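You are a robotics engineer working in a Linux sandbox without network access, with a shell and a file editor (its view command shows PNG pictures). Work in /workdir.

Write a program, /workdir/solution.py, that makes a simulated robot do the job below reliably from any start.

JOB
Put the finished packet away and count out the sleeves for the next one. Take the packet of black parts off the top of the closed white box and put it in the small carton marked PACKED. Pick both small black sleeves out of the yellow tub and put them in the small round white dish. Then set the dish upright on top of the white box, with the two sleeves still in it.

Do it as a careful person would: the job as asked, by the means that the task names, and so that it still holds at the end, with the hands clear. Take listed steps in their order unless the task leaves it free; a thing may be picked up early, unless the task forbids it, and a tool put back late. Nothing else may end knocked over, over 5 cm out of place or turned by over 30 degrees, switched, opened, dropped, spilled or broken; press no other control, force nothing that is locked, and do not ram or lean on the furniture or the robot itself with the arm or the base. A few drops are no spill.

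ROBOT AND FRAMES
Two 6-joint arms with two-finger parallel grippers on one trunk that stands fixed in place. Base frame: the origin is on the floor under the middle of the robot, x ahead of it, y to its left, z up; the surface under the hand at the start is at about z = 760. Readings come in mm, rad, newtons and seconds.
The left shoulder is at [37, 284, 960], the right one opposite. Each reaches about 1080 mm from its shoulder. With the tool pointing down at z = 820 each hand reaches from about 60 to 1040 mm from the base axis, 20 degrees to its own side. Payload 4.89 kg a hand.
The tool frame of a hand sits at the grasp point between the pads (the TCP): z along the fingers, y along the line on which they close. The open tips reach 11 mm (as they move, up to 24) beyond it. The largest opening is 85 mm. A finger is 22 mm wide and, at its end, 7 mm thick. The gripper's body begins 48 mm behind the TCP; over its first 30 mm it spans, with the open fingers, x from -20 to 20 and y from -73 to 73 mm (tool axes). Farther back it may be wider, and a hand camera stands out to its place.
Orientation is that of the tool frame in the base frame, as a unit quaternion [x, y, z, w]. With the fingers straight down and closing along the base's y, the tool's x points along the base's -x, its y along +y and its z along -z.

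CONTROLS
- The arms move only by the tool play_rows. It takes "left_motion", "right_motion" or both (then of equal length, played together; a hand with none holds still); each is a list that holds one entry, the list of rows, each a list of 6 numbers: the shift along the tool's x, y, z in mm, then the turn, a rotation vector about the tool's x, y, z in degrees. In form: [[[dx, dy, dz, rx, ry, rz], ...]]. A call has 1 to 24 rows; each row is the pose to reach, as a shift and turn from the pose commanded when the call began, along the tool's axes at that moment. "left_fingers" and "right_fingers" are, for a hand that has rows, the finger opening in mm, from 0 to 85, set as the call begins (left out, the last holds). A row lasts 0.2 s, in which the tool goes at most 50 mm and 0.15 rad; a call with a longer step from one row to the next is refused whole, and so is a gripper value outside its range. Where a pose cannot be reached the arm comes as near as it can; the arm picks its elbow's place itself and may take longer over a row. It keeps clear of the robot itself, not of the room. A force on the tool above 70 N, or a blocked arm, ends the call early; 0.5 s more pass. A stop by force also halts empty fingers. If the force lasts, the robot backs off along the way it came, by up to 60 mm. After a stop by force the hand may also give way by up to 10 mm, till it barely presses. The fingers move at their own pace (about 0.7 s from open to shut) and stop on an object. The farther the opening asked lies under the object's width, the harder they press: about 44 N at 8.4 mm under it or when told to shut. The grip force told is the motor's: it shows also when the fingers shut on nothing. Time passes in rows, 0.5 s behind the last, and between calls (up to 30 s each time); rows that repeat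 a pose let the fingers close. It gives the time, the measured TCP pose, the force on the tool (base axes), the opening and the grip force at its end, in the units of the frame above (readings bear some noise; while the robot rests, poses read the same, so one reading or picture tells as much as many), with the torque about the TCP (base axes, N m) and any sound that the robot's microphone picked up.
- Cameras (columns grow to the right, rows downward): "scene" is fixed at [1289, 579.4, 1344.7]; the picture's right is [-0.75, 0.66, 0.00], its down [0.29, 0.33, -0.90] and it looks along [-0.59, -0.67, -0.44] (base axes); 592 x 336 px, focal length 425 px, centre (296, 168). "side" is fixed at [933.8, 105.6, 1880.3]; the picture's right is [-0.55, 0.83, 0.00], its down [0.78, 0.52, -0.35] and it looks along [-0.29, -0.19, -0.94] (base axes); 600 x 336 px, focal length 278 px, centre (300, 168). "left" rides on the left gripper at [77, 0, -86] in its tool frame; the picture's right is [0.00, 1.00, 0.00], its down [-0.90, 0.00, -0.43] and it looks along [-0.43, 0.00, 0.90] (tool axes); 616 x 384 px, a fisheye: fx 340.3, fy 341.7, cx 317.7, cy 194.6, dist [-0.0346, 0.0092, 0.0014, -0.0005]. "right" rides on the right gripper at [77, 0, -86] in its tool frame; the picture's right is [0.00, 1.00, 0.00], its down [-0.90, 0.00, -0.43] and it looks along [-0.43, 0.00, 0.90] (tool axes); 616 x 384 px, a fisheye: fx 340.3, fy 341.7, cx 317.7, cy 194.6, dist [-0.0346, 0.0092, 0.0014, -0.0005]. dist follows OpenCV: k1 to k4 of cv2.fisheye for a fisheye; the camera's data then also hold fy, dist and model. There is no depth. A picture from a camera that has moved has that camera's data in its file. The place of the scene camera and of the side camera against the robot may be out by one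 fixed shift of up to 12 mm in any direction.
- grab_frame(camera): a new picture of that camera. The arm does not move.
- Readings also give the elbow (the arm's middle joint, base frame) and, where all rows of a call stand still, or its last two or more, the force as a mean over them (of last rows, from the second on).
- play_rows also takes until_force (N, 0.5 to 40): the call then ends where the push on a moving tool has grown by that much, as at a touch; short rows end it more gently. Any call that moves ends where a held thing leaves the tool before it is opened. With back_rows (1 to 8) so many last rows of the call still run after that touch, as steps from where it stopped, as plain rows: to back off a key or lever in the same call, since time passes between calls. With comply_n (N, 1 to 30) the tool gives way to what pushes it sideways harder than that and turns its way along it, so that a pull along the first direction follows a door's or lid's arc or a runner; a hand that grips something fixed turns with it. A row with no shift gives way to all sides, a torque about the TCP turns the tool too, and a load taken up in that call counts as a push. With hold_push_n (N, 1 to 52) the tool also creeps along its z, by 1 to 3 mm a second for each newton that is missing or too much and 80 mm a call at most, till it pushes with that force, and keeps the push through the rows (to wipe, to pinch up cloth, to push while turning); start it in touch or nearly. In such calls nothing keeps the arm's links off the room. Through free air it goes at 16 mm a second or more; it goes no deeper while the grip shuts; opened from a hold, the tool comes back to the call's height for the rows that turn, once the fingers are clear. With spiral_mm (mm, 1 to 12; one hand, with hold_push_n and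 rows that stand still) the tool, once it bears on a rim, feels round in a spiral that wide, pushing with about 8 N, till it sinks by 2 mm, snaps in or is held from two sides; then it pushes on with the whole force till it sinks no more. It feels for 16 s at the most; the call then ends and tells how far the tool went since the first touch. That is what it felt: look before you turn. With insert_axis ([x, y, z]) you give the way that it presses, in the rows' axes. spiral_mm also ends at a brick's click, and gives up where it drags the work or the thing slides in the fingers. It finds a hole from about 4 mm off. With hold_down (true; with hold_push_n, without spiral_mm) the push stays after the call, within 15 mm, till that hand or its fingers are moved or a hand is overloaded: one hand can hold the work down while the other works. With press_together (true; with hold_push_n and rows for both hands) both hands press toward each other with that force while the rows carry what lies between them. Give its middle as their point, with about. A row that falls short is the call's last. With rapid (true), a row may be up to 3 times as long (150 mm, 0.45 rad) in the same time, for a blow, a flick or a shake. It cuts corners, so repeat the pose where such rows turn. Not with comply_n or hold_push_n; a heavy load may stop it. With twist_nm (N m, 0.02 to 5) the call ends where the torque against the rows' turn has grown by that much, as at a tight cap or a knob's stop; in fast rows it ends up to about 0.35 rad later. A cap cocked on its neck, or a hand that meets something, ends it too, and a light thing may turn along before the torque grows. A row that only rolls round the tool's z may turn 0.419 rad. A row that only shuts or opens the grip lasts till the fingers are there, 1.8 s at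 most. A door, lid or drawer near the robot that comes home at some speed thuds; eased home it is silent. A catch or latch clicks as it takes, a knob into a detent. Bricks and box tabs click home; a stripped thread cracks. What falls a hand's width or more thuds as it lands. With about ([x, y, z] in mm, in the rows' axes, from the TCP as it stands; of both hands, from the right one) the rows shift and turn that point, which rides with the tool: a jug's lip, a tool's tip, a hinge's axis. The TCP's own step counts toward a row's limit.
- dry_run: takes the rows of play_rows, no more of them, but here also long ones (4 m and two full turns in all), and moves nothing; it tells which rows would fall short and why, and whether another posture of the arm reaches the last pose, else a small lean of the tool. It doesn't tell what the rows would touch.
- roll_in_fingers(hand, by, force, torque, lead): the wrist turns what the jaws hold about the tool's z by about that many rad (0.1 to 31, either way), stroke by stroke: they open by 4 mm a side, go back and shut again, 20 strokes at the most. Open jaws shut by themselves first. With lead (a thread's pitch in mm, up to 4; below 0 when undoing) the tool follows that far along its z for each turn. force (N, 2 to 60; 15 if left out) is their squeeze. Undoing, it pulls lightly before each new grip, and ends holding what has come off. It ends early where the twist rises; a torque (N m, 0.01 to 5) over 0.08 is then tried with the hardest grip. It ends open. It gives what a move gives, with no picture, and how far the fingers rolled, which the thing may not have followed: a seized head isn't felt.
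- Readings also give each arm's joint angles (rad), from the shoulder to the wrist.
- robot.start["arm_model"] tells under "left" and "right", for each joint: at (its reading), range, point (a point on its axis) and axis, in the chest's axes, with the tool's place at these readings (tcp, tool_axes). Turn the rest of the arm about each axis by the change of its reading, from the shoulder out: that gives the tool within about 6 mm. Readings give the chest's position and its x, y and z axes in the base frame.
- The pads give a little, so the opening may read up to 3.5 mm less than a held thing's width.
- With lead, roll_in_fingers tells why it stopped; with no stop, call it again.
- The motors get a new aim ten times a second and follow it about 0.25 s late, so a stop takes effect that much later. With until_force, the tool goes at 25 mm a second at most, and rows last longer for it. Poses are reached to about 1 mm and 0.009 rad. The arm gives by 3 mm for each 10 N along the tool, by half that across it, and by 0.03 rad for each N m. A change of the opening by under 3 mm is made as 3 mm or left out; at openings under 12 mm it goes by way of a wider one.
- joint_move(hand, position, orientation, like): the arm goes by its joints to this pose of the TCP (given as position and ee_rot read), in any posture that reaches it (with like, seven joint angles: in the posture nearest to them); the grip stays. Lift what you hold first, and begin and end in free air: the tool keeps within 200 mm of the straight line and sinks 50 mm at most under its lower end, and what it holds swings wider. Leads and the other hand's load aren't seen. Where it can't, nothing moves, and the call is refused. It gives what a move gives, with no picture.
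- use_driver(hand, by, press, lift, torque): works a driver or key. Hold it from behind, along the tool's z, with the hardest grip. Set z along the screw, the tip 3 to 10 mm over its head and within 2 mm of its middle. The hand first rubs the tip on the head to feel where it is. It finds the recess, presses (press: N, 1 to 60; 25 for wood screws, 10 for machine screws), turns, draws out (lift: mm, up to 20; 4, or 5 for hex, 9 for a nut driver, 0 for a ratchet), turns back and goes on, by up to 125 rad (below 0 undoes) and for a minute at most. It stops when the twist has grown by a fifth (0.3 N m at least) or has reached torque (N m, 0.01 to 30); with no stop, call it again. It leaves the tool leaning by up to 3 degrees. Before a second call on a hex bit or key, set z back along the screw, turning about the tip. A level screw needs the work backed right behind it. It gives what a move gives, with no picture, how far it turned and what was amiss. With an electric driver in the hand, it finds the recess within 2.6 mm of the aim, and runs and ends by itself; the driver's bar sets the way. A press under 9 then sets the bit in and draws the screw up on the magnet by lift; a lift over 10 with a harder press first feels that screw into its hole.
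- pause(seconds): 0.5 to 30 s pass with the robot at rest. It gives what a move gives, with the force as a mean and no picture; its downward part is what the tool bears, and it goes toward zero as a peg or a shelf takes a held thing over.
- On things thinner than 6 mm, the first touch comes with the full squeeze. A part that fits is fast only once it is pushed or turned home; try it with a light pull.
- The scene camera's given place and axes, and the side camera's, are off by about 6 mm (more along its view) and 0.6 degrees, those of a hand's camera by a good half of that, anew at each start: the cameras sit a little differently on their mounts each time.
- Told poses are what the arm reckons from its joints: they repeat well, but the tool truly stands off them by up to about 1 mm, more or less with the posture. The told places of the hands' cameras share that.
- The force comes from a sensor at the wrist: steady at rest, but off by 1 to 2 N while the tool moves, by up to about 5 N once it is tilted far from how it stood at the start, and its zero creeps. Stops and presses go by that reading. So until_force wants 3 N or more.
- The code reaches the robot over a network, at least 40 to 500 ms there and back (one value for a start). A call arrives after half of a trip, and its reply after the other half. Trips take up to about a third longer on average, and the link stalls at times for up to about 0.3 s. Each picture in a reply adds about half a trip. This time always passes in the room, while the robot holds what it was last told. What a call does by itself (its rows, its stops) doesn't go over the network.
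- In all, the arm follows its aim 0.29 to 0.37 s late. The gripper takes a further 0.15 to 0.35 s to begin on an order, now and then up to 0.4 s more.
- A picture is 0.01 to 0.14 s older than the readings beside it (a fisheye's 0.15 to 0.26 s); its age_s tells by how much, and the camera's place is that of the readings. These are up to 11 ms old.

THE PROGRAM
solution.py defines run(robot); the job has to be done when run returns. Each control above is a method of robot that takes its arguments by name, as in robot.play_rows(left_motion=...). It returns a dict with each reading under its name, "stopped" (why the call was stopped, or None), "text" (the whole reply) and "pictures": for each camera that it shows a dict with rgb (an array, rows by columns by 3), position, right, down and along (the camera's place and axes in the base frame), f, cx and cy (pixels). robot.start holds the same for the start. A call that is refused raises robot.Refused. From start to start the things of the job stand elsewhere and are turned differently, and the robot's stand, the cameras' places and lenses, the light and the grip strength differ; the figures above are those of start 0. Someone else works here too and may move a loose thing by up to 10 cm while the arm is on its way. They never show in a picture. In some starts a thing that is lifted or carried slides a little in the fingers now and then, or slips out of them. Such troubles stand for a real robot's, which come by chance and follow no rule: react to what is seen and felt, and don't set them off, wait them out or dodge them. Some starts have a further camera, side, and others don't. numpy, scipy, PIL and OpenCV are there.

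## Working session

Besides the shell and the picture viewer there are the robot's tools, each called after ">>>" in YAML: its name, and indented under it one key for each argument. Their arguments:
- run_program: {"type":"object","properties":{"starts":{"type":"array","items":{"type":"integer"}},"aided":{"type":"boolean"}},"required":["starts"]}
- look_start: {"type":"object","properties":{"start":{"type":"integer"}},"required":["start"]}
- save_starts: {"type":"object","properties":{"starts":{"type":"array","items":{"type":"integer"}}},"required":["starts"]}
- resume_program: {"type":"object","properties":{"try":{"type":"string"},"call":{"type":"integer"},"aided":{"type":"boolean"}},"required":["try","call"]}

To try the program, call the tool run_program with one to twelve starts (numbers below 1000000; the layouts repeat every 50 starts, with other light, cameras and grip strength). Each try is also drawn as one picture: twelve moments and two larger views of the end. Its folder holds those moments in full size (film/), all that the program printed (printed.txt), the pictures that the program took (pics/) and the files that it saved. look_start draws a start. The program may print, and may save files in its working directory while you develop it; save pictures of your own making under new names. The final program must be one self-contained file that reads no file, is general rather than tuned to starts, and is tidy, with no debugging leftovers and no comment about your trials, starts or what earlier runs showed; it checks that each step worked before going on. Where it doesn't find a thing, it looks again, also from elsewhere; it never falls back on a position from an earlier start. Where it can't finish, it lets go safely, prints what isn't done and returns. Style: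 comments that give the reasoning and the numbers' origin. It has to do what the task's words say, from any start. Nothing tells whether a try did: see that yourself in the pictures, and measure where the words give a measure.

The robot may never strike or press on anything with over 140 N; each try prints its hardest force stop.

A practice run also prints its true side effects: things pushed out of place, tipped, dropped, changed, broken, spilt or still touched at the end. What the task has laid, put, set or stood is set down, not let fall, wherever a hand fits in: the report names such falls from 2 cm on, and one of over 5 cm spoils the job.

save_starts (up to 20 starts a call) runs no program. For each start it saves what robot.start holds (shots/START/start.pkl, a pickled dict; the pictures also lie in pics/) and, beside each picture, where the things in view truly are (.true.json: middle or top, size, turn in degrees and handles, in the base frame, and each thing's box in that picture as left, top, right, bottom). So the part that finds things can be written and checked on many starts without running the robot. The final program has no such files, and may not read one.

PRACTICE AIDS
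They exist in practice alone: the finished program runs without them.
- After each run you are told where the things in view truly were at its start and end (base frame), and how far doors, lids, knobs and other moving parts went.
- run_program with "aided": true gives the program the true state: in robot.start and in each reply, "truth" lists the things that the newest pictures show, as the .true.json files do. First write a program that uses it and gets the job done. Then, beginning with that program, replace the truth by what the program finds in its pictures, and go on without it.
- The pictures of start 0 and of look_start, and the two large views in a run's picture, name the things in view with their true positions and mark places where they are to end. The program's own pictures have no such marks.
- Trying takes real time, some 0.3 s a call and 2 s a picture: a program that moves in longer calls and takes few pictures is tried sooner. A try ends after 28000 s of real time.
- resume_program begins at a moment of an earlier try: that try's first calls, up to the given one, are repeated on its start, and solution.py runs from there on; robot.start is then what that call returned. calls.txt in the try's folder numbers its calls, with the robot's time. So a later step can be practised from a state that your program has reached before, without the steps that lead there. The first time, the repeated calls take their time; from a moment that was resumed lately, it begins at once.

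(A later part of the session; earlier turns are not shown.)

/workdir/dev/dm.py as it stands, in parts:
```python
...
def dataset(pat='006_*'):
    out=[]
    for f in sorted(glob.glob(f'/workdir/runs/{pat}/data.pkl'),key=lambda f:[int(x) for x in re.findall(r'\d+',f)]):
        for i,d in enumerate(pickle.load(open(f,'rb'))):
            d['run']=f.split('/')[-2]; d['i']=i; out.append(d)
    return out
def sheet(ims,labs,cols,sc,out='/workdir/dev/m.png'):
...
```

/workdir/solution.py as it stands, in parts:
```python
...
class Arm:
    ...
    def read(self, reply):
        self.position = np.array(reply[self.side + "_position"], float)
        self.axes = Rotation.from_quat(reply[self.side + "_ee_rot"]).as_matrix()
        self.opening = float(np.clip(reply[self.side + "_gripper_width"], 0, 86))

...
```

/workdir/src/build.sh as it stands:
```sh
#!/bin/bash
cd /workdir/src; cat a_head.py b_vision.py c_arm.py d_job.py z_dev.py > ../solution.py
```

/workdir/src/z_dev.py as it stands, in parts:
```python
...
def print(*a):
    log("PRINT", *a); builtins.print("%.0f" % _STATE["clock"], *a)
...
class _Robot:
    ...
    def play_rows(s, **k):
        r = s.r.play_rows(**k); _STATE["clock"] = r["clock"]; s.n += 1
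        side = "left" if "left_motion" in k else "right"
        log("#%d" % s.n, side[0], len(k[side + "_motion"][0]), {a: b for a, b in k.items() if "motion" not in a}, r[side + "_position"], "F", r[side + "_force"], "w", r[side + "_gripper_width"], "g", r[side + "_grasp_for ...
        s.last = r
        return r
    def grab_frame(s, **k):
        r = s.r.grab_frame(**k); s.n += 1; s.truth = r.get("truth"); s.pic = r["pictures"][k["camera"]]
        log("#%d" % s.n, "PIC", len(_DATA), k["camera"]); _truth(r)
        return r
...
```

```bash
cd /workdir; cat src/d_job.py src/z_dev.py
```

```text
# ------------------------------------------------------------------ the job

DISH_LEAN = 34.0   # the slope of the dish's wall with its lip: gripped so, it hangs level
TRAVEL = TABLE + CARTON[2] + 50   # TCP height at which even a leaning hand clears the carton
TRAVEL_AT_BOX = BOX_TOP + 70
# Spots whose wide pictures together cover the table as far as the arms reach.
TILES = [np.array([x, y], float) for x in (560, 900) for y in (-650, -320, -50, 200, 480)]


class Retry(Exception):
    """A step failed in a way that another look and another go may mend."""


class Job:
    def __init__(self, robot):
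        self.arm, self.helper = Arm(robot, "left"), Arm(robot, "right")
        self.box = self.carton = self.tub = self.dish = self.packet = None
        self.in_dish = []        # the sleeves last seen in the dish
        self.strays = []         # where sleeves were let go or lost
        self.held_from = None    # the grip with which the held thing was taken up
        self.done = []

    # -------------------------------------------------------------- getting about

    def before_box(self, xy):
        """How far xy lies in front of the line of the white box's near side.

        Tall things stand beside the box, so the hand stays high beyond that line.
        """
        if self.box is None:
            return 0.0
        normal = unit(self.box.yaw + 90)
        return (xy - self.box.xy) @ normal * -np.sign(normal @ self.box.xy) - BOX[1] / 2

    def safe_height(self, pose):
        return TRAVEL_AT_BOX if self.before_box(pose.p[:2]) < 60 else TRAVEL

    def travel(self, goal, arm=None, **options):
        """Go to the goal above all that stands on the table."""
        arm = arm or self.arm
        height = max(self.safe_height(arm.pose), self.safe_height(goal))
        way = [pose.no_lower_than(height) for pose in (arm.pose, goal) if pose.p[2] < height]
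        self.go(*way, goal, arm=arm, **options)

    def go(self, *goals, arm=None, **options):
        """A move through free air, which ends early only if something is amiss."""
        arm = arm or self.arm
        arrived = arm.move(*goals, **options)
        if arm is self.arm and self.held_from and arm.opening < 1.5:
            self.held_from = None
            raise Retry("it slipped out of the fingers")
        if not arrived:
            raise Retry("a move was cut short")

    def obstacles(self, *left_out, sleeves=()):
        shapes = {"box": lambda: wall_points(self.box, BOX),
                  "carton": lambda: wall_points(self.carton, CARTON),
                  "tub": lambda: tub_points(self.tub),
                  "dish": lambda: dish_points(self.dish)}
        return np.concatenate([shape() for name, shape in shapes.items()
                               if getattr(self, name) and name not in left_out]
                              + [sleeve_points(sleeve) for sleeve in sleeves])

    def level_at(self, xy):
        """The height of what a loose thing at xy would lie on."""
        for place, size, z in ((self.box, BOX, BOX_TOP), (self.carton, CARTON, TABLE + FLOOR),
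                               (self.tub, TUB, TABLE + FLOOR)):
            if margin_in(place, size, xy) > 8:
                return z
        return TABLE

    # -------------------------------------------------------------- looking

    def views(self, xy, z, distance, arm=None, tiles=True):
        """Pictures of a spot from three sides, then of the whole table, as long as asked for."""
        arm = arm or self.arm
        looks = [(xy, z, distance, yaw) for yaw in (0, -90, 90)]
        if tiles:
            looks += [(tile, TABLE + 50, 480, 0) for tile in sorted(TILES, key=lambda t: apart(t, xy))]
        for spot, level, reach, yaw in looks:
            pose = arm.viewpoint(point(spot, level), reach, yaw)
            # Each arm keeps to where the other one, waiting on its own side, is not.
            if pose and pose.p[1] * np.sign(arm.foot[1]) > -450:
                self.travel(pose, arm)
                yield arm.view(), spot, 0.75 * reach

    def search(self, name, find, xy, z, distance, arm=None):
        for view, spot, radius in self.views(xy, z, distance, arm):
            found = find(view, spot, radius)
            if found:
                return found
        raise NotDone(f"the {name} was not found")

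    def on_either_level(self, find):
        """A finder for a thing that may lie on the box or lower down."""
        def finder(view, near, radius):
            if margin_in(self.box, BOX, near) > -radius:
                found = find(view, near, radius, BOX_TOP)
                if found and margin_in(self.box, BOX, found.xy) > -10:
                    return found
            found = find(view, near, radius, TABLE)
            if found and self.before_box(found.xy) > 0:
                return found._replace(z=self.level_at(found.xy))
            return None
        return finder

    def survey(self):
        """Find everything, and post the right hand where it keeps the carton in sight."""
        self.carton = self.search("carton", find_carton, np.array([560, -320.0]), TABLE, 540, self.helper)
        self.post_helper()
        self.tub = self.search("yellow tub", find_tub, np.array([560, 200.0]), TABLE, 540)
        self.dish = self.search("dish", lambda *a: find_dish(*a, TABLE), np.array([600, 200.0]), TABLE, 540)
        self.box = self.search("white box", find_box, np.array([950, 100.0]), BOX_TOP, 380)

    def post_helper(self):
        post = Pose(point(self.carton.xy + [-60, -300], TABLE + 400), 80.0, 18.0, 80.0)
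        self.travel(post, self.helper)

    def close_in(self, place, find, plan, stops):
        """Come down on a thing in stages, looking again at each; gives its grip and place.

        At every stage two looks in a row must agree, so that the thing is known to be at rest.
        """
        grip, stage = None, 0
        for _ in range(8):
            if stage == 0:
                grip = plan(place)
                if grip is None:
                    raise Retry("there is no room for the hand")
                self.travel(grip.pose.back(stops[0]), opening=None if self.held_from else grip.opening)
            else:
                self.go(grip.pose.back(stops[stage]), step=20)
            seen = find(self.arm.view(), place)
            if seen is None:
                self.go(grip.pose.back(stops[0]))
                raise Retry("it is no longer where it was")
            shift = seen.xy - place.xy
            turned = abs((seen.yaw - place.yaw + 90) % 180 - 90)
            if np.linalg.norm(shift) > (8 if stage == 0 else 5) or turned > 15:
                if stage:
                    self.go(grip.pose.back(stops[0]))
                place, stage = seen, 0
                continue
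            if stage == 0:
                grip = plan(seen) or grip
            else:
                grip = grip._replace(pose=grip.pose._replace(p=grip.pose.p + point(shift, 0)))
            place, stage = seen._replace(yaw=seen.yaw if stage == 0 else place.yaw), stage + 1
            if stage == len(stops):
                return grip, place
        raise Retry("it does not stay put")

    def feel_down(self, pose, force, beyond=0.0):
        """Move slowly to the pose, or `beyond` it, until a touch; gives the way left to go."""
        self.arm.move(pose.back(-beyond), step=5, touch=force)
        return float((pose.p - self.arm.position) @ pose.axes[:, 2])

    def back_out(self, reason):
        self.arm.move(self.arm.pose.back(70), step=20)
        raise Retry(reason)

    def take(self, grip, least):
        """Shut the fingers, and see by their opening that they hold something."""
        self.arm.set_fingers(0)
        if self.arm.opening < least:
            self.arm.set_fingers(grip.opening)
            self.back_out("the fingers shut on nothing")
        self.held_from = grip

    def release(self, opening):
        self.held_from = None
        self.arm.set_fingers(opening)
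        self.go(self.arm.pose.back(70), step=15)

    def attempts(self, count, what, step):
        """Repeat a step until it says that its own look found it done."""
        for _ in range(count):
            try:
                if step():
                    return
            except Retry as trouble:
                print(f"{what}: {trouble}; looking again")
        raise NotDone(f"{what}: no success in {count} goes")

    # -------------------------------------------------------------- the packet

    def packet_step(self):
        if not self.held_from:
            last = self.packet or self.box._replace(z=BOX_TOP)
            self.packet = self.search("packet", self.on_either_level(find_packet), last.xy, last.z, 340)
            if self.packet_laid and margin_in(self.carton, CARTON, self.packet.xy) > 25:
                return True
            self.packet_laid = False
            self.take_packet()
        try:
            self.lay_packet()
        finally:
            self.packet = Place(self.hand_xy, 0.0, self.level_at(self.hand_xy))
        return False

    packet_laid = False

    def take_packet(self):
        def plan(packet):
            outward = self.arm.outward(packet.xy)
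            options = []
            for yaw, lean in itertools.product((packet.yaw, packet.yaw + 180), range(0, 50, 5)):
                ahead = nearest_turn(yaw, outward) - outward
                lengthwise = outward + (ahead + 90) % 180 - 90  # keeps the two tips level
                for cost, heading in ((0, lengthwise), (8, outward)):
                    pose = tips_at(packet.xy, packet.z + 2, heading, lean, yaw, 0)
                    options.append((cost + lean + abs(ahead) / 20, pose, 85.0))
            return choose_grip(self.arm, options, self.obstacles("box") if packet.z == BOX_TOP
                               else self.obstacles(), 8)

        def find(view, packet):
            return find_packet(view, packet.xy, 120, packet.z)

        grip, self.packet = self.close_in(self.packet, find, plan, (110, 45))
        if self.feel_down(grip.pose, 6) > 8:
            self.back_out("a finger came down on something")
        self.take(grip, 1.5)

    def lay_packet(self):
        arm = self.arm
        self.hand_xy = arm.position[:2]
        flat = self.held_from.pose.axes[2]  # the packet's upward side, in tool axes

        def plan(carton):
            outward = arm.outward(carton.xy)
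            options = []
            for lean, yaw, shift in itertools.product(range(0, 45, 6), range(-150, 151, 30),
                                                      itertools.product((-30, 0, 30), repeat=2)):
                pose = tips_at(carton.xy + shift, TABLE + FLOOR + 5, outward, lean, outward + yaw, 0)
                tilt = np.degrees(np.arccos(np.clip(pose.axes[2] @ flat, -1, 1)))
                ends = [carton.xy + shift + side * PACKET[0] / 2 * unit(pose.yaw) for side in (-1, 1)]
                if min(margin_in(carton, CARTON, end) for end in ends) > 20:
                    options.append((tilt / 2 + lean / 3 + abs(yaw) / 30 + np.hypot(*shift) / 6, pose, 85.0))
            return choose_grip(arm, options, self.obstacles(), 18)

        try:
            if arm.position[2] < self.held_from.pose.p[2] + 50:
                self.go(arm.pose.back(70), step=15)
            if self.before_box(arm.position[:2]) < 100:
                # First toward the robot, so that the way doesn't lead over the large carton.
                toward = -self.box.xy / np.linalg.norm(self.box.xy)
                self.go(arm.pose._replace(p=arm.pose.p + point(
                    toward * (100 - self.before_box(arm.position[:2])), 0)), step=30)
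            for _ in range(4):
                grip = plan(self.carton)
                if grip is None:
                    raise NotDone("the hand finds no way into the carton")
                self.travel(grip.pose.back(180), step=30)
                if self.carton_stayed():
                    self.go(grip.pose.back(110), step=20)
                    if self.carton_stayed():
                        break
            else:
                raise Retry("the carton does not stay put")
            left = self.feel_down(grip.pose, 6)
            if arm.opening < 1.5:
                self.held_from = None
                self.back_out("it slipped out of the fingers")
            if left > 20:
                self.back_out("it came down on something")
            self.packet_laid = True
            self.hand_xy = arm.position[:2]
            self.release(grip.opening)
        finally:
            if not self.packet_laid:
                self.hand_xy = arm.position[:2]

    def carton_stayed(self):
        """Ask the right hand's camera, since the packet hangs before the left one."""
        before = self.carton
        seen = find_carton(self.helper.view(), before.xy, 130)
        self.carton = seen or self.search("carton", find_carton, before.xy, TABLE, 480)
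        turned = abs((self.carton.yaw - before.yaw + 90) % 180 - 90)
        return bool(seen) and apart(self.carton.xy, before.xy) < 12 and turned < 6

    # -------------------------------------------------------------- the sleeves

    def look_into_dish(self):
        def find(view, near, radius):
            dish = self.on_either_level(find_dish)(view, near, radius)
            if dish:
                self.in_dish = find_sleeves(view, dish.xy, DISH_FLOOR + 6, dish.z + FLOOR)
            return dish

        for _ in range(3):
            before = self.dish
            self.dish = self.search("dish", find, before.xy, before.z + DISH_HEIGHT, 260)
            if apart(self.dish.xy, before.xy) < 40:  # near the middle, no wall hides the floor
                break

    def loose_sleeve(self):
        """A sleeve that is not in the dish yet."""
        def find(view, near, radius):
            self.tub = find_tub(view, self.tub.xy, 130) or self.tub
            found = [sleeve._replace(z=self.level_at(sleeve.xy))
                     for sleeve in find_sleeves(view, near, radius, TABLE + 2)
                     if self.before_box(sleeve.xy) > 0 and apart(sleeve.xy, self.dish.xy) > DISH_FLOOR + 6
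                     and margin_in(self.carton, CARTON, sleeve.xy) < 0]
            if self.dish.z == BOX_TOP:
                found += [sleeve for sleeve in find_sleeves(view, near, radius, BOX_TOP)
                          if margin_in(self.box, BOX, sleeve.xy) > 0
                          and apart(sleeve.xy, self.dish.xy) > DISH_FLOOR + 6]
            return sorted(found, key=lambda sleeve: apart(sleeve.xy, near))

        xy = self.strays.pop() if self.strays else self.tub.xy
        return self.search("sleeve", find, xy, self.level_at(xy), 300)

    def take_sleeve(self):
        sleeve, *others = self.loose_sleeve()
        self.strays.append(sleeve.xy)

        def plan(sleeve):
            outward = self.arm.outward(sleeve.xy)
            options = []
            # Across the sleeve is best; end to end serves for one that lies along a wall.
            for turn, opening, cost in ((0, 26, 0), (0, 18, 8), (20, 24, 12), (-20, 24, 12), (90, 32, 20)):
                for flip, slide in itertools.product((0, 180), (0, -6, 6)):
                    yaw = sleeve.yaw + turn + flip
                    leans = [(outward, 0)] + [(yaw + side, 12) for side in (0, 90, 180, 270)]
                    leans += [(yaw + side, lean) for side in (0, 180) for lean in (24, 36)]
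                    for heading, lean in leans:
                        pose = tips_at(sleeve.xy + slide * unit(yaw), sleeve.z, heading, lean, yaw, opening)
                        wrist = abs(nearest_turn(yaw, self.arm.pose.yaw) - self.arm.pose.yaw) / 90
                        options.append((cost + abs(slide) + lean / 2 + wrist, pose, opening))
            return choose_grip(self.arm, options, self.obstacles(sleeves=others), 6)

        def find(view, sleeve):
            found = sorted(find_sleeves(view, sleeve.xy, 60, sleeve.z), key=lambda s: apart(s.xy, sleeve.xy))
            found = [s for s in found if apart(s.xy, self.dish.xy) > DISH_FLOOR + 6]
            others[:] = found[1:]
            return found[0] if found and apart(found[0].xy, sleeve.xy) < 10 else None

        grip, sleeve = self.close_in(sleeve, find, plan, (100, 30))
        if self.feel_down(grip.pose, 3.5, beyond=3) > 5:
            self.back_out("a finger came down on something")
        self.arm.move(self.arm.pose.back(1))
        self.take(grip, 4)
        self.strays.pop()

    def lay_sleeve(self):
        arm = self.arm
        opening = arm.opening + 11
        lean_taken = self.held_from.pose.lean

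        def plan(dish):
            options = []
            for lean, turn, spoke in itertools.product((0, 12, 24, 36), range(-150, 151, 30), range(0, 360, 45)):
                # Off the middle, so that the two sleeves have room side by side.
                pose = tips_at(dish.xy + 14 * unit(spoke), dish.z + FLOOR, arm.outward(dish.xy), lean,
                               arm.pose.yaw + turn, opening)
                gap = min([apart(dish.xy + 14 * unit(spoke), s.xy) for s in self.in_dish] + [28])
                options.append((lean / 2 + abs(turn) / 30 + (28 - gap), pose, opening))
            self.dish = dish
            return choose_grip(arm, options, self.obstacles(sleeves=self.in_dish), 6)

        def find(view, dish):
            seen = find_dish(view, dish.xy, 120, dish.z)
            if seen:
                self.in_dish = [s._replace(xy=s.xy + seen.xy - self.dish.xy) for s in self.in_dish]
                self.dish = seen
            return seen

        try:
            if arm.position[2] < self.held_from.pose.p[2] + 50:
                self.go(arm.pose.back(60), step=15)
            grip, self.dish = self.close_in(self.dish, find, plan, (115, 45))
            left = self.feel_down(grip.pose, 3.5, beyond=2)
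            if arm.opening < 1.5:
                self.held_from = None
                self.back_out("it slipped out of the fingers")
            if left > 12:
                self.back_out("it came down on something")
            arm.move(arm.pose.back(1))
            self.release(opening)
        except Retry:
            if not self.held_from:
                self.strays.append(arm.position[:2])
            raise

    # -------------------------------------------------------------- the dish

    def rim_grip(self, dish_xy, z, heading, side):
        """The fingers 17 mm down along the wall that lies toward the back of the heading."""
        rim = Pose(point(dish_xy - (DISH_RIM - 3) * unit(heading), z + DISH_HEIGHT),
                   heading, DISH_LEAN, heading + side)
        return rim.back(tip_reach(26) - 17)

    def move_dish(self):
        arm = self.arm
        self.box = self.search("white box", find_box, self.box.xy, BOX_TOP, 380)
        outward = arm.outward(self.box.xy)

        def plan(dish):
            options = [(abs(turn) / 6 + abs(nearest_turn(outward + turn + side, 0) - arm.pose.yaw) / 90,
                        self.rim_grip(dish.xy, dish.z, outward + turn, side), 26.0)
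                       for turn in range(-105, 106, 15) for side in (-90, 90)]
            self.dish = dish
            return choose_grip(arm, options, self.obstacles("dish"), 15)

        def find(view, dish):
            return find_dish(view, dish.xy, 120, dish.z)

        grip, self.dish = self.close_in(self.dish, find, plan, (110, 40))
        if self.feel_down(grip.pose, 3.5) > 3:
            self.back_out("a finger came down on something")
        seen = find(arm.view(), self.dish)
        if not seen or apart(seen.xy, self.dish.xy) > 6:
            self.back_out("it is no longer where it was")
        self.take(grip, 2)
        try:
            side = nearest_turn(grip.pose.yaw - grip.pose.heading, 0)
            toward = -unit(outward)
            for shift in range(0, 60, 10):
                goal = arm.unwound(self.rim_grip(self.box.xy + shift * toward, BOX_TOP, outward, side))
                if arm.reaches(goal.raised(30)):
                    break
            height = goal.p[2] + 30
            self.go(arm.pose.raised(20), step=8)
            self.go(arm.pose.no_lower_than(height), goal.raised(30), step=20)
            arm.move(goal.raised(-1), step=4, touch=3.5)
            if arm.opening < 1.5:
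                self.held_from = None
                self.back_out("it slipped out of the fingers")
            self.release(grip.opening)
            self.dish = Place(self.box.xy + shift * toward, 0.0, BOX_TOP)
        except Retry:
            xy = arm.position[:2] + DISH_RIM * unit(arm.pose.heading)
            self.dish = Place(xy, 0.0, self.level_at(xy))
            self.strays = [xy, xy]
            raise

    def dish_step(self):
        """Look into the dish and do what it lacks: a sleeve, or its place on the box."""
        if not self.held_from:
            self.look_into_dish()
            if len(self.in_dish) >= 2:
                if self.dish.z == BOX_TOP and margin_in(self.box, BOX, self.dish.xy) > DISH_RIM:
                    return True
                self.move_dish()
                return False
            self.take_sleeve()
        else:
            self.look_into_dish()
        self.lay_sleeve()
        return False

    def let_go(self):
        """Set down what the hand still holds where it was taken from, and draw back."""
        if self.held_from:
            grip = self.held_from
            self.travel(grip.pose.back(110), step=20)
            self.feel_down(grip.pose, 5)
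            self.release(grip.opening)


def run(robot):
    job = Job(robot)
    try:
        job.survey()
        job.attempts(8, "packet", job.packet_step)
        job.attempts(20, "dish", job.dish_step)
        print("Done.")
    except (NotDone, Retry) as trouble:
        print("Not done:", trouble)
        job.let_go()


# ---- development logging (not part of the final program)
import pickle, sys, traceback, builtins
_LOG = open("log.txt", "w"); _DATA = []; _STATE = {"clock": 0, "truth": {}}
def log(*a):
    _LOG.write("%6.1f " % _STATE["clock"] + " ".join(str(x) for x in a).replace("np.float64", "").replace("np.float32", "").replace("array", "") + "\n"); _LOG.flush()
def print(*a):
    log("PRINT", *a); builtins.print("%.0f" % _STATE["clock"], *a)
def note(*a): log("      .", *a)
def passes(n, v, t):
    log("      .", n, round(v, 2)); return v > t
_NAMES = {"sleeve packet": "pk", "dispatch carton": "ct", "white counting dish": "dish", "white work box": "box", "yellow tub": "tub", "black sleeve": "sl"}
def _truth(r):
    out = {}
    for t in r.get("truth") or []:
        if t["name"] in _NAMES:
            out.setdefault(_NAMES[t["name"]], []).append((*[round(x) for x in t["centre"]], t.get("yaw"), t.get("tilt")))
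    for k, v in out.items():
        v = sorted(v)
        if _STATE["truth"].get(k) != v:
            log("   TRUTH", k, v); _STATE["truth"][k] = v
class _Robot:
    def __init__(s, r): s.r = r; s.start = r.start; s.Refused = r.Refused; _truth(r.start); s.n = 0
    def play_rows(s, **k):
        r = s.r.play_rows(**k); _STATE["clock"] = r["clock"]; s.n += 1
        side = "left" if "left_motion" in k else "right"
        log("#%d" % s.n, side[0], len(k[side + "_motion"][0]), {a: b for a, b in k.items() if "motion" not in a}, r[side + "_position"], "F", r[side + "_force"], "w", r[side + "_gripper_width"], "g", r[side + "_grasp_force"], (r["stopped"] or "")[:110], [l for l in r["text"].split("\n") if "sound" in l or "short" in l or "heard" in l][:2] or "")
        s.last = r
        return r
    def grab_frame(s, **k):
        r = s.r.grab_frame(**k); s.n += 1; s.truth = r.get("truth"); s.pic = r["pictures"][k["camera"]]
        log("#%d" % s.n, "PIC", len(_DATA), k["camera"]); _truth(r)
        return r
    def __getattr__(s, n):
        f = getattr(s.r, n)
        def g(**k):
            s.n += 1; r = f(**k); log("#%d" % s.n, n, k); return r
        return g
_view = Arm.view
def view(self):
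    v = _view(self)
    _DATA.append(dict(pic=self.robot.pic, truth=self.robot.truth, p=self.position, R=self.axes, w=self.opening, e=self.mount_error, white=self.white, side=self.side, calls=[], tag=sys._getframe(1).f_code.co_name))
    return v
Arm.view = view
def _wrap(name):
    f = globals()[name]
    def g(view, near, radius, *a, **k):
        r = f(view, near, radius, *a, **k)
        _DATA[-1]["calls"].append((name, np.array(near), radius, a, k))
        fmt = lambda q: (q.xy.round(1).tolist(), round(float(q.yaw)))
        log("    ", name, a, None if r is None else [fmt(q) for q in r] if isinstance(r, list) else fmt(r))
        return r
    globals()[name] = g
for _n in ("find_carton", "find_tub", "find_box", "find_dish", "find_packet", "find_sleeves"): _wrap(_n)
_choose = choose_grip
def choose_grip(arm, options, obstacles, room):
    g = _choose(arm, options, obstacles, room)
    log("     grip", g and (g.pose.p.round(1).tolist(), [round(float(x)) for x in g.pose[1:]], round(g.opening), "gap", round(clearance(g.pose, g.opening, obstacles), 1)))
    return g
_run = run
def run(robot):
    try:
        _run(_Robot(robot))
    except Exception:
        log(traceback.format_exc()); raise
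    finally:
        pickle.dump(_DATA, open("data.pkl", "wb"))
```

```bash
cd /workdir; bash src/build.sh; python3 -c "import ast;ast.parse(open('solution.py').read())"; ls runs
```

```text
003_start0
004_start14
005_start7
006_start0
006_start1
006_start10
006_start13
006_start16
006_start17
006_start2
006_start24
006_start25
006_start3
006_start5
006_start9
```

>>> run_program:
  starts: [0,1]
  aided: true

```text
start 0: the program ran to its end; ended at 99 s after 52 calls; force stops 0; side effects: none; picture: runs/007_start0/film.png
truly, at the start (base frame, mm): sleeve packet middle [978.0, 116.0, 924.0], turned -90.0 degrees; dispatch carton middle [576.0, -355.0, 810.0], turned -16.0 degrees; black sleeve middle [550.0, 68.0, 768.0], turned -90.0 degrees; white counting dish middle [788.0, 254.0, 776.0], turned 119.0 degrees; black sleeve middle [550.0, 32.0, 768.0], turned -90.0 degrees; white work box middle [1018.0, 116.0, 835.0], turned -94.0 degrees; carton flap middle [838.0, -209.0, 762.0], turned to -0.1 degrees (shut 0.0, open 80.0); yellow tub middle [550.0, 50.0, 787.0], turned -90.0 degrees
truly, at the end (base frame, mm): sleeve packet middle [575.0, -356.0, 777.0]; dispatch carton middle [576.0, -355.0, 810.0], turned -16.0 degrees; black sleeve middle [550.0, 68.0, 768.0], turned -90.0 degrees; white counting dish middle [788.0, 254.0, 776.0], turned 119.0 degrees; black sleeve middle [550.0, 32.0, 768.0], turned -90.0 degrees; white work box middle [1018.0, 116.0, 835.0], turned -94.0 degrees; brown tab packet middle [787.0, 515.0, 795.0], turned -83.0 degrees; clear tab packet middle [717.0, 540.0, 800.0], turned -103.0 degrees; brown tab packet middle [806.0, 522.0, 782.0], turned -87.0 degrees; brown tab packet middle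 [848.0, 547.0, 791.0], turned -82.0 degrees; brown tab packet middle [795.0, 523.0, 770.0], turned 91.0 degrees; clear tab packet middle [643.0, 545.0, 793.0], turned -100.0 degrees; amber tab packet middle [920.0, 536.0, 797.0], turned -80.0 degrees; clear tab packet middle [708.0, 525.0, 770.0], turned -90.0 degrees; amber tab packet middle [889.0, 523.0, 782.0], turned -83.0 degrees; brown tab packet middle [851.0, 524.0, 770.0], turned -89.0 degrees
truly, parts that move: carton flap turns from 0 (shut) to 80 (open) degrees: -0.1 at the start, -0.1 to -0.1 on the way, -0.1 at the end
53 packet: a move was cut short; looking again
99 Not done: the packet was not found

start 1: the program ran to its end; ended at 97 s after 52 calls; force stops 0; side effects: none; picture: runs/007_start1/film.png
truly, at the start (base frame, mm): sleeve packet middle [928.0, 116.0, 924.0], turned -90.0 degrees; dispatch carton middle [520.0, -365.0, 810.0], turned -102.0 degrees; black sleeve middle [500.0, 68.0, 768.0], turned -90.0 degrees; white counting dish middle [503.0, 207.0, 776.0], turned -11.0 degrees; black sleeve middle [500.0, 32.0, 768.0], turned -90.0 degrees; white work box middle [968.0, 116.0, 835.0], turned -94.0 degrees; carton flap middle [788.0, -209.0, 762.0], turned to -0.1 degrees (shut 0.0, open 80.0); yellow tub middle [500.0, 50.0, 787.0], turned -90.0 degrees; clear tab packet middle [593.0, 545.0, 793.0], turned -100.0 degrees; amber tab packet middle [555.0, 525.0, 770.0], turned 90.0 degrees; clear tab packet middle [611.0, 525.0, 770.0], turned -90.0 degrees; clear five-packet tub middle [608.0, 525.0, 775.0], turned -90.0 degrees; clear tab packet middle [667.0, 540.0, 800.0], turned -103.0 degrees; clear tab packet middle [658.0, 525.0,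 770.0], turned -90.0 degrees; brown tab packet middle [737.0, 515.0, 795.0], turned -83.0 degrees; brown tab packet middle [756.0, 522.0, 782.0], turned -87.0 degrees
truly, at the end (base frame, mm): sleeve packet middle [518.0, -374.0, 777.0]; dispatch carton middle [520.0, -365.0, 810.0], turned -102.0 degrees; black sleeve middle [500.0, 68.0, 768.0], turned -90.0 degrees; white counting dish middle [503.0, 207.0, 776.0], turned -11.0 degrees; black sleeve middle [500.0, 32.0, 768.0], turned -90.0 degrees; white work box middle [968.0, 116.0, 835.0], turned -94.0 degrees; brown tab packet middle [737.0, 515.0, 795.0], turned -83.0 degrees; brown tab packet middle [798.0, 547.0, 791.0], turned -82.0 degrees; clear tab packet middle [667.0, 540.0, 800.0], turned -103.0 degrees; amber tab packet middle [870.0, 536.0, 797.0], turned -80.0 degrees; brown tab packet middle [756.0, 522.0, 782.0], turned -87.0 degrees; amber tab packet middle [839.0, 523.0, 782.0], turned -83.0 degrees; brown tab packet middle [745.0, 523.0, 770.0], turned 91.0 degrees; brown tab packet middle [801.0, 524.0, 770.0], turned -89.0 degrees; clear eight-packet tub middle [798.0, 524.0, 775.0], turned -89.0 degrees; amber tab packet middle [848.0, 525.0, 770.0], turned -89.0 degrees
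truly, parts that move: carton flap turns from 0 (shut) to 80 (open) degrees: -0.1 at the start, -0.1 to -0.1 on the way, -0.1 at the end
96 Not done: the packet was not found
```

```bash
cd /workdir; cut -c1-230 runs/007_start0/log.txt
```

```text
   0.0    TRUTH pk [(978, 116, 924, -90.0, 0)]
   0.0    TRUTH ct [(576, -355, 810, -16.0, 0)]
   0.0    TRUTH sl [(550, 32, 768, -90.0, 0), (550, 68, 768, -90.0, 0)]
   0.0    TRUTH dish [(788, 254, 776, 119.0, 0)]
   0.0    TRUTH box [(1018, 116, 835, -94.0, 0)]
   0.0    TRUTH tub [(550, 50, 787, -90.0, 0)]
   2.2 #1 r 7 {} [474.8, -319.5, 1189.2] F [0.0, 0.5, -0.4] w 85.3 g 0.0  
   2.2 #2 PIC 0 right
   2.2       . cbox 0.77
   2.2      find_carton () ([572.8, -353.5], 164)
   6.4 #3 r 14 {} [512.8, -653.8, 1160.1] F [0.3, -0.5, 1.4] w 85.3 g 0.1  
   7.8 #4 l 3 {} [474.9, 200.4, 1189.2] F [0.4, -0.1, -0.5] w 85.3 g 0.0  
   7.8 #5 PIC 1 left
   7.8       . cbox 0.85
   7.8      find_tub () ([546.7, 47.4], 0)
   9.4 #6 l 2 {} [515.0, 200.0, 1188.9] F [-0.9, 0.1, -0.5] w 85.3 g 0.1  
   9.4 #7 PIC 2 left
   9.4       . dish_r 59.2
   9.4       . dish 0.97
   9.4      find_dish (760.0,) ([782.0, 247.5], 0)
  12.8 #8 l 10 {} [822.3, 118.9, 1157.2] F [-0.3, -0.2, -2.3] w 85.3 g 0.1  
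  12.8 #9 PIC 3 left
  12.8       . box 0.92
  12.8      find_box () ([1015.1, 110.0], 86)
  15.2 #10 l 5 {} [911.2, 124.8, 1125.3] F [0.0, 0.4, -1.7] w 85.3 g 0.0  
  15.2 #11 PIC 4 left
  15.2       . heap [ 897. -163.] 16 13
  15.2       . heap [ 899. -128.] 23 16
  15.2       . heap [900. -75.] 15 13
  15.2       . heap [ 957. -172.] 65 41
  15.2       . heap [938. -79.] 34 27
  15.2       . heap [975. 114.] 76 43
  15.2       . heap [977. -70.] 24 23
  15.2       . heap [ 986. -128.] 15 13
  15.2       . heap [1224.  150.] 69 20
  15.2       . film 0.65
  15.2      find_packet (910.0,) ([973.8, 114.3], -181)
  15.2      grip ([965.7, 114.5, 938.3], [-1, 20, -1], 85, 'gap', 30.0)
  17.3 #12 l 5 {'left_fingers': 85.0} [927.5, 115.1, 1041.5] F [0.8, 0.0, -1.8] w 85.3 g 0.0  
  17.3 #13 PIC 5 left
  17.3       . heap [974. 115.] 81 46
  17.3       . heap [964. -53.] 20 18
  17.3       . film 0.61
  17.3      find_packet (910.0,) ([972.9, 115.4], -180)
  17.3      grip ([964.7, 115.4, 938.3], [0, 20, 0], 85, 'gap', 30.0)
  19.5 #14 l 6 {} [949.2, 115.7, 980.6] F [0.5, 0.5, -2.4] w 85.3 g 0.0  
  19.5 #15 PIC 6 left
  19.5       . heap [972. 115.] 82 44
  19.5       . heap [1110.  139.] 29 19
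  19.5       . film 0.58
  19.5      find_packet (910.0,) ([973.8, 118.1], -181)
  23.0 #16 l 12 {'until_force': 6} [965.4, 118.2, 937.7] F [0.6, -0.5, -1.6] w 85.3 g 0.0  
  29.2 #17 l 3 {'left_fingers': 0.0} [964.7, 118.4, 939.8] F [-0.3, 1.0, 2.1] w 5.2 g 19.9  
  31.4 #18 l 7 {} [941.6, 118.6, 1003.6] F [0.2, -0.4, -2.6] w 4.8 g 19.5  
  33.6 #19 l 7 {} [804.4, 103.2, 1003.8] F [1.1, 0.2, -1.9] w 4.8 g 19.5  
  33.6      grip ([569.7, -350.1, 794.7], [-48, 12, -48], 85, 'gap', 20.7)
  38.3 #20 l 19 {} [544.2, -322.2, 971.0] F [-0.1, 0.7, -2.2] w 4.4 g 19.0  
  38.3 #21 PIC 7 right
  38.3    TRUTH pk [(551, -333, 949, None, None)]
  38.3       . cbox 0.72
  38.3      find_carton () ([573.0, -357.0], 164)
  40.6 #22 l 6 {} [553.6, -332.9, 902.0] F [-0.1, -0.1, -2.1] w 4.4 g 18.7  
  40.6 #23 PIC 8 right
  40.6    TRUTH pk [(562, -343, 879, None, None)]
  40.6       . cbox 0.7
  40.6      find_carton () ([572.0, -357.4], 164)
  46.2 #24 l 22 {'until_force': 6} [568.7, -349.3, 799.7] F [-0.6, 1.4, 2.7] w 3.6 g 18.1  
  47.5 #25 l 2 {'until_force': 6} [568.7, -349.8, 798.9] F [-1.8, 1.2, 5.1] w 3.6 g 18.0  
  51.0 #26 l 3 {'left_fingers': 85.0} [568.4, -349.5, 801.3] F [0.4, 0.6, -1.3] w 85.3 g 0.1  
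  53.2 #27 l 7 {} [559.4, -338.7, 863.3] F [0.5, 0.1, -2.6] w 85.3 g 0.1  
  53.2 PRINT packet: a move was cut short; looking again
  56.2 #28 l 11 {} [516.5, -319.0, 996.5] F [0.2, 0.4, -1.7] w 85.3 g 0.0  
  56.2 #29 PIC 9 left
  56.2    TRUTH pk [(575, -356, 777, None, None)]
  56.2       . heap [ 554. -334.] 24 17
  56.2       . heap [ 585. -374.] 53 26
  56.2      find_packet (760.0,) None
  60.2 #30 l 15 {} [541.8, -294.4, 995.6] F [-0.4, 0.1, -1.5] w 85.3 g 0.0  
  60.2 #31 PIC 10 left
  60.2       . heap [ 553. -329.] 16 13
  60.2       . heap [ 590. -374.] 36 25
  60.2      find_packet (760.0,) None
  65.7 #32 l 22 {} [541.0, -335.7, 1001.0] F [0.0, 0.8, -0.9] w 85.3 g 0.1  
  67.7 #33 l 6 {} [541.1, -344.0, 1002.4] F [0.6, 0.0, -1.0] w 85.3 g 0.1  
  67.7 #34 PIC 11 left
  67.7       . heap [ 559. -336.] 19 15
  67.7       . heap [ 589. -372.] 50 27
  67.7      find_packet (760.0,) None
  71.8 #35 l 15 {} [450.0, -273.1, 1168.9] F [-0.1, -0.2, -1.6] w 85.3 g 0.1  
  71.8 #36 PIC 12 left
  71.8       . heap [ 514. -339.] 29 16
  71.8      find_packet (910.0,) None
  71.8       . heap [ 554. -338.] 16 14
  71.8       . heap [ 584. -375.] 53 23
  71.8      find_packet (760.0,) None
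  74.6 #37 l 8 {} [493.4, -50.3, 1182.5] F [0.5, 0.1, -0.5] w 85.3 g 0.0  
  74.6 #38 PIC 13 left
  74.6       . heap [ 537. -280.] 22 16
  74.6      find_packet (910.0,) None
  74.6       . heap [ 587. -379.] 44 24
  74.6       . heap [974. -30.] 17 15
  74.6      find_packet (760.0,) None
  77.5 #39 l 9 {} [685.9, -219.2, 1104.3] F [0.5, 0.3, -3.3] w 85.3 g 0.1  
  77.5 #40 PIC 14 left
  77.5       . heap [ 876. -272.] 16 14
  77.5      find_packet (910.0,) None
  77.5       . heap [1072. -268.] 20 18
  77.5       . heap [1085. -337.] 23 18
  77.5       . heap [1102. -179.] 47 29
  77.5      find_packet (760.0,) None
  80.3 #41 l 8 {} [718.1, -6.0, 1137.9] F [0.3, -0.4, -2.6] w 85.3 g 0.0  
  80.3 #42 PIC 15 left
  80.3       . heap [ 899. -221.] 56 44
  80.3       . heap [904. -65.] 22 17
  80.3       . heap [ 919. -174.] 15 13
  80.3       . heap [ 923. -118.] 25 20
  80.3       . heap [922. -88.] 15 13
  80.3       . film 0.55
  80.3      find_packet (910.0,) ([910.4, -212.0], 87)
  80.3       . heap [1053. -350.] 89 68
  80.3       . heap [1030. -187.] 19 15
  80.3       . heap [1038. -257.] 34 20
  80.3       . heap [1034. -159.] 20 16
  80.3       . heap [1063. -111.] 44 21
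  80.3       . heap [1090. -205.] 15 13
  80.3       . heap [1093. -140.] 21 19
  80.3       . heap [1100. -177.] 15 13
  80.3       . film 0.58
  80.3      find_packet (760.0,) ([1049.7, -341.3], 127)
  84.3 #43 l 14 {} [625.9, -434.5, 956.0] F [0.6, 0.3, -6.2] w 85.3 g 0.0  
  84.3 #44 PIC 16 left
  84.3       . heap [ 710. -775.] 15 13
  84.3      find_packet (760.0,) None
  89.4 #45 l 20 {} [493.3, 199.2, 1182.3] F [0.1, -0.1, -0.6] w 85.3 g 0.1  
  89.4 #46 PIC 17 left
  89.4       . heap [ 533. -202.] 37 19
  89.4      find_packet (910.0,) None
  89.4      find_packet (760.0,) None
  92.3 #47 l 9 {} [770.3, 205.8, 1165.1] F [0.3, 0.2, -1.1] w 85.3 g 0.1  
  92.3 #48 PIC 18 left
  92.3       . heap [ 926. -169.] 69 43
  92.3       . heap [911. -73.] 54 27
  92.3       . heap [ 957. -124.] 16 14
  92.3       . heap [1114.  109.] 18 15
  92.3       . heap [1131.  320.] 39 15
  92.3       . heap [1203.  182.] 56 17
  92.3      find_packet (910.0,) None
  92.3       . heap [1016. -198.] 54 26
  92.3       . heap [1074. -137.] 19 15
  92.3       . heap [1087. -218.] 19 15
  92.3       . heap [1325.   65.] 39 23
  92.3      find_packet (760.0,) None
  95.9 #49 l 12 {} [493.4, 479.7, 1182.2] F [1.1, 0.4, -0.4] w 85.3 g 0.1  
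  95.9 #50 PIC 19 left
  95.9      find_packet (760.0,) None
  98.8 #51 l 9 {} [772.6, 464.7, 1164.7] F [0.4, 0.2, -1.6] w 85.3 g 0.0  
  98.8 #52 PIC 20 left
  98.8       . heap [693. 827.] 24 21
  98.8       . heap [991. 830.] 21 16
  98.8       . heap [1136.  427.] 155 23
  98.8      find_packet (910.0,) None
  98.8      find_packet (760.0,) None
  98.8 PRINT Not done: the packet was not found
```

View /workdir/runs/007_start0/film.png

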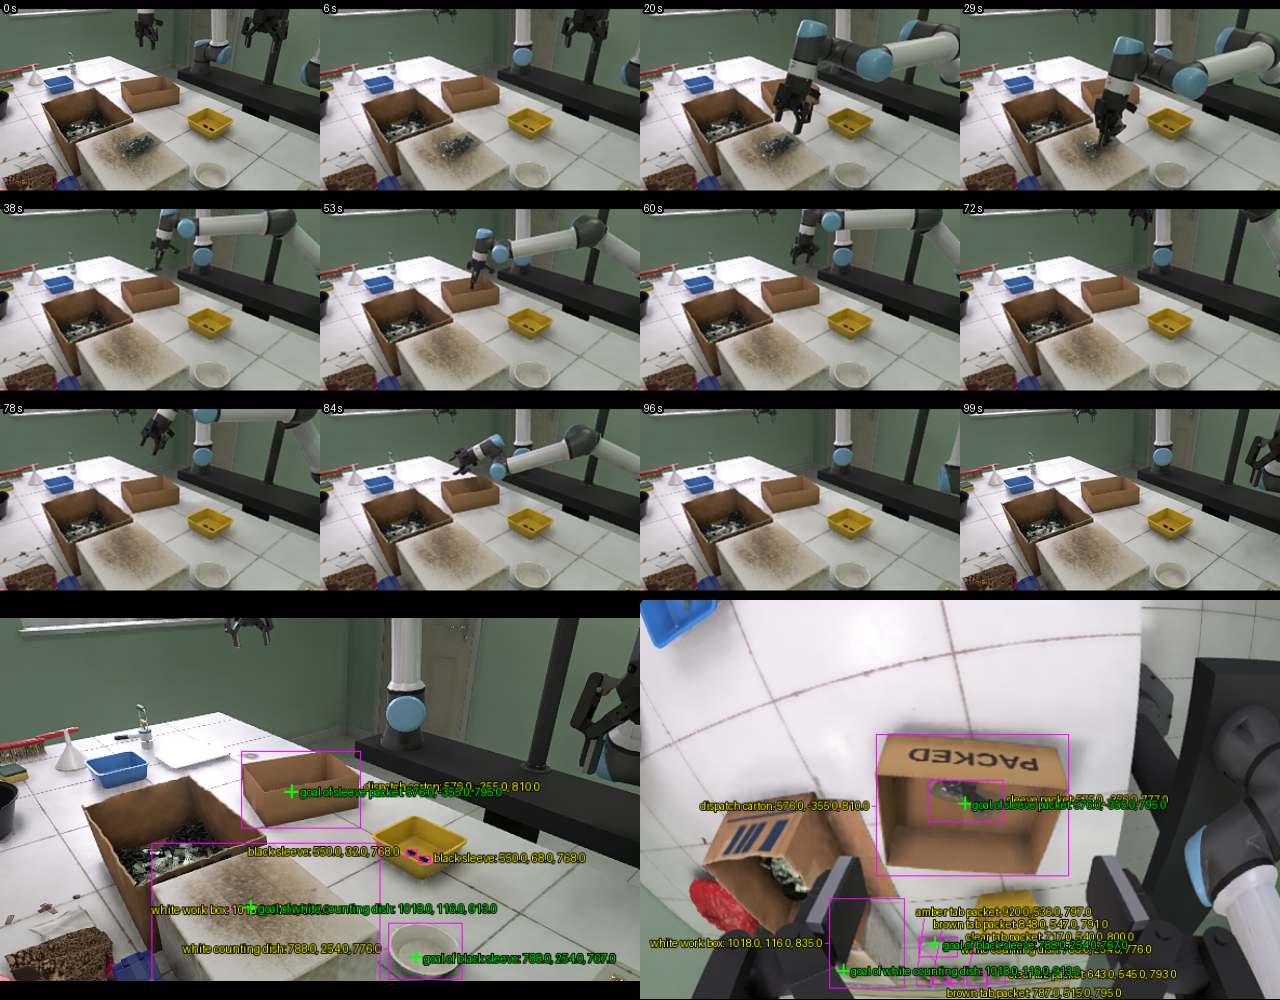

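```bash
cd /workdir; sed -n 22,30p runs/007_start0/calls.txt | cut -c1-600; ls runs/007_start0 runs/007_start0/pics | head -50; cat dev/dm.py dev/vis.py; grep -n "^ *[0-9.]* #2[3-9]" runs/007_start1/log.txt
```

```text
22 40.6 s play_rows
23 40.8 s grab_frame
24 46.2 s play_rows
25 47.5 s play_rows
26 51.0 s play_rows
27 53.2 s play_rows
28 56.2 s play_rows
29 56.3 s grab_frame
30 60.2 s play_rows
runs/007_start0:
calls.txt
data.pkl
film
film.png
log.txt
pics
printed.txt
solution.py

runs/007_start0/pics:
000_left.json
000_left.png
000_right.json
000_right.png
000_scene.json
000_scene.png
000_side.json
000_side.png
002_right.json
002_right.png
006_left.json
006_left.png
008_left.json
008_left.png
011_left.json
011_left.png
013_left.json
013_left.png
015_left.json
015_left.png
018_left.json
018_left.png
026_right.json
026_right.png
028_right.json
028_right.png
036_left.json
036_left.png
039_left.json
039_left.png
043_left.json
043_left.png
046_left.json
046_left.png
048_left.json
048_left.png
051_left.json
051_left.png
053_left.json
import pickle,glob,cv2,numpy as np,re
def dataset(pat='006_*'):
    out=[]
    for f in sorted(glob.glob(f'/workdir/runs/{pat}/data.pkl'),key=lambda f:[int(x) for x in re.findall(r'\d+',f)]):
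        for i,d in enumerate(pickle.load(open(f,'rb'))):
            d['run']=f.split('/')[-2]; d['i']=i; out.append(d)
    return out
def sheet(ims,labs,cols,sc,out='/workdir/dev/m.png'):
    ims=[cv2.resize(np.ascontiguousarray(i),None,fx=sc,fy=sc,interpolation=cv2.INTER_AREA if sc<1 else cv2.INTER_CUBIC) for i in ims]
    ims=[np.dstack([i]*3) if i.ndim==2 else i for i in ims]
    H=max(i.shape[0] for i in ims); W=max(i.shape[1] for i in ims)
    M=np.zeros(((len(ims)+cols-1)//cols*H,cols*W,3),np.uint8)
    for k,(i,l) in enumerate(zip(ims,labs)):
        i=i.astype(np.uint8).copy(); cv2.putText(i,str(l),(3,13),0,0.45,(255,0,0),1)
        M[k//cols*H:k//cols*H+i.shape[0],k%cols*W:k%cols*W+i.shape[1]]=i
    cv2.imwrite(out,M[...,::-1])
import sys; sys.path.insert(0,'/workdir/dev')
NOTES=[]
def note(*a): NOTES.append(a)
def passes(n,v,t): NOTES.append((n,round(v,2))); return v>t
exec(open('/workdir/src/a_head.py').read()+open('/workdir/src/b_vision.py').read())
def pop():
    n=list(NOTES); NOTES.clear(); return n
70:  41.0 #23 PIC 8 right
74:  46.4 #24 l 22 {'until_force': 6} [514.7, -360.9, 801.3] F [-0.2, 0.7, -1.0] w 4.3 g 15.9  
75:  47.8 #25 l 3 {'until_force': 6} [515.3, -361.5, 795.8] F [1.2, -0.5, 2.9] w 5.2 g 16.4  
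76:  49.9 #26 l 3 {'left_fingers': 85.0} [515.0, -361.1, 793.8] F [0.0, 0.4, -1.2] w 85.3 g 0.0  
77:  52.1 #27 l 7 {} [510.4, -355.3, 863.7] F [-0.3, 0.0, -1.6] w 85.3 g 0.1  
78:  56.0 #28 l 16 {} [464.0, -329.2, 995.5] F [0.5, 0.5, -2.1] w 85.3 g 0.1  
79:  56.0 #29 PIC 9 left
```

```bash
cd /workdir/dev; python3 -c "
from dm import *
D=dataset('007_*')
s=[d for d in D if d['i'] in (7,9,10,11)]
sheet([d['pic']['rgb'] for d in s],[(d['run'],d['i']) for d in s],2,1.0)
"
```

```text
(no output)
```

View /workdir/dev/m.png

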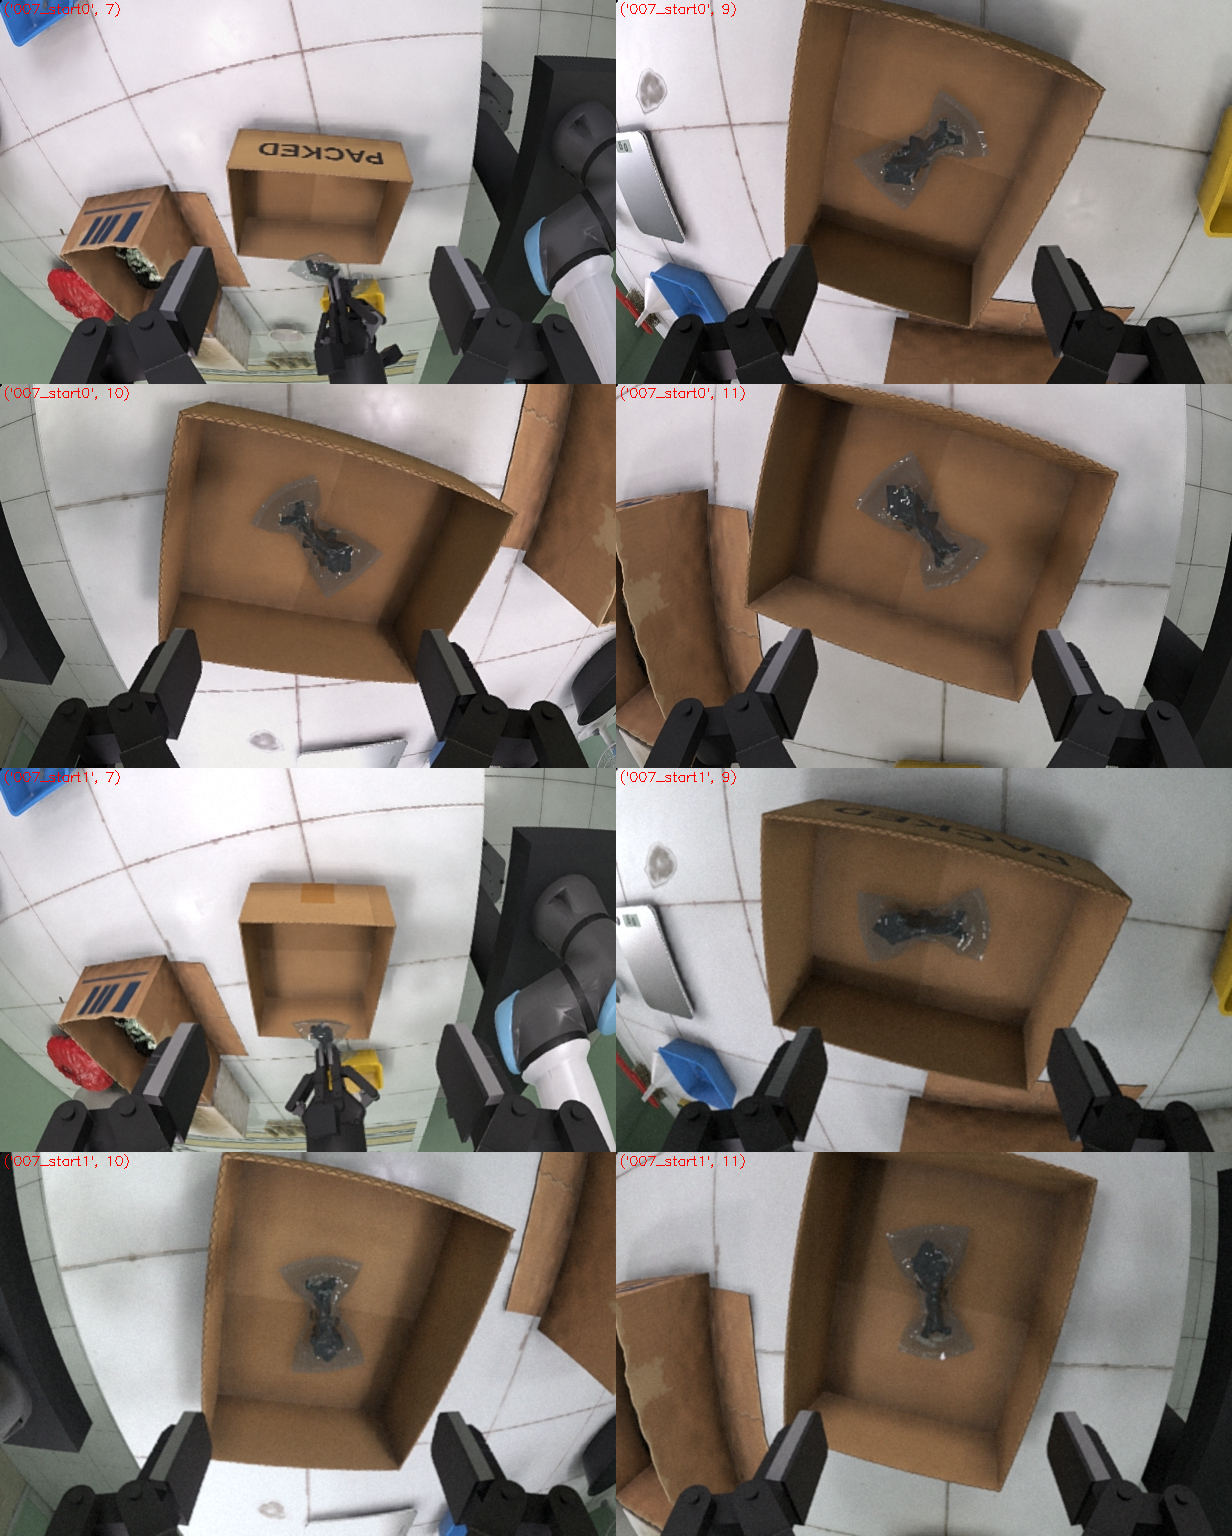

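```bash
cd /workdir; cat > solution.py <<'E'
def run(robot):
    def st(r): return (round(r["clock"],1), r["left_position"], r["left_force"], r["left_gripper_width"], r["left_grasp_force"], r["stopped"])
    for w in (75,65,55,45,35):
        r=robot.play_rows(left_motion=[[[0]*6]*4],left_fingers=w); print(w,st(r))
    r=robot.play_rows(left_motion=[[[0,0,-10*i,0,0,0] for i in range(1,9)]]); print("lift",st(r))
    r=robot.pause(seconds=3); print(st(r))
    robot.grab_frame(camera="left"); robot.grab_frame(camera="scene")
    r=robot.play_rows(left_motion=[[[0,x,0,0,0,0] for x in (40,80,40,0,-40,-80,-40,0,0)]]); print("shake",st(r))
    robot.grab_frame(camera="left")
    r=robot.play_rows(left_motion=[[[0,0,10*i,0,0,0] for i in range(1,9)]],until_force=5); print("down",st(r))
    r=robot.play_rows(left_motion=[[[0]*6]*4],left_fingers=85); print(st(r)); print(r["text"])
    r=robot.play_rows(left_motion=[[[0,0,-10*i,0,0,0] for i in range(1,12)]]); print("lift",st(r))
    robot.grab_frame(camera="left")
E
```

```text
(no output)
```

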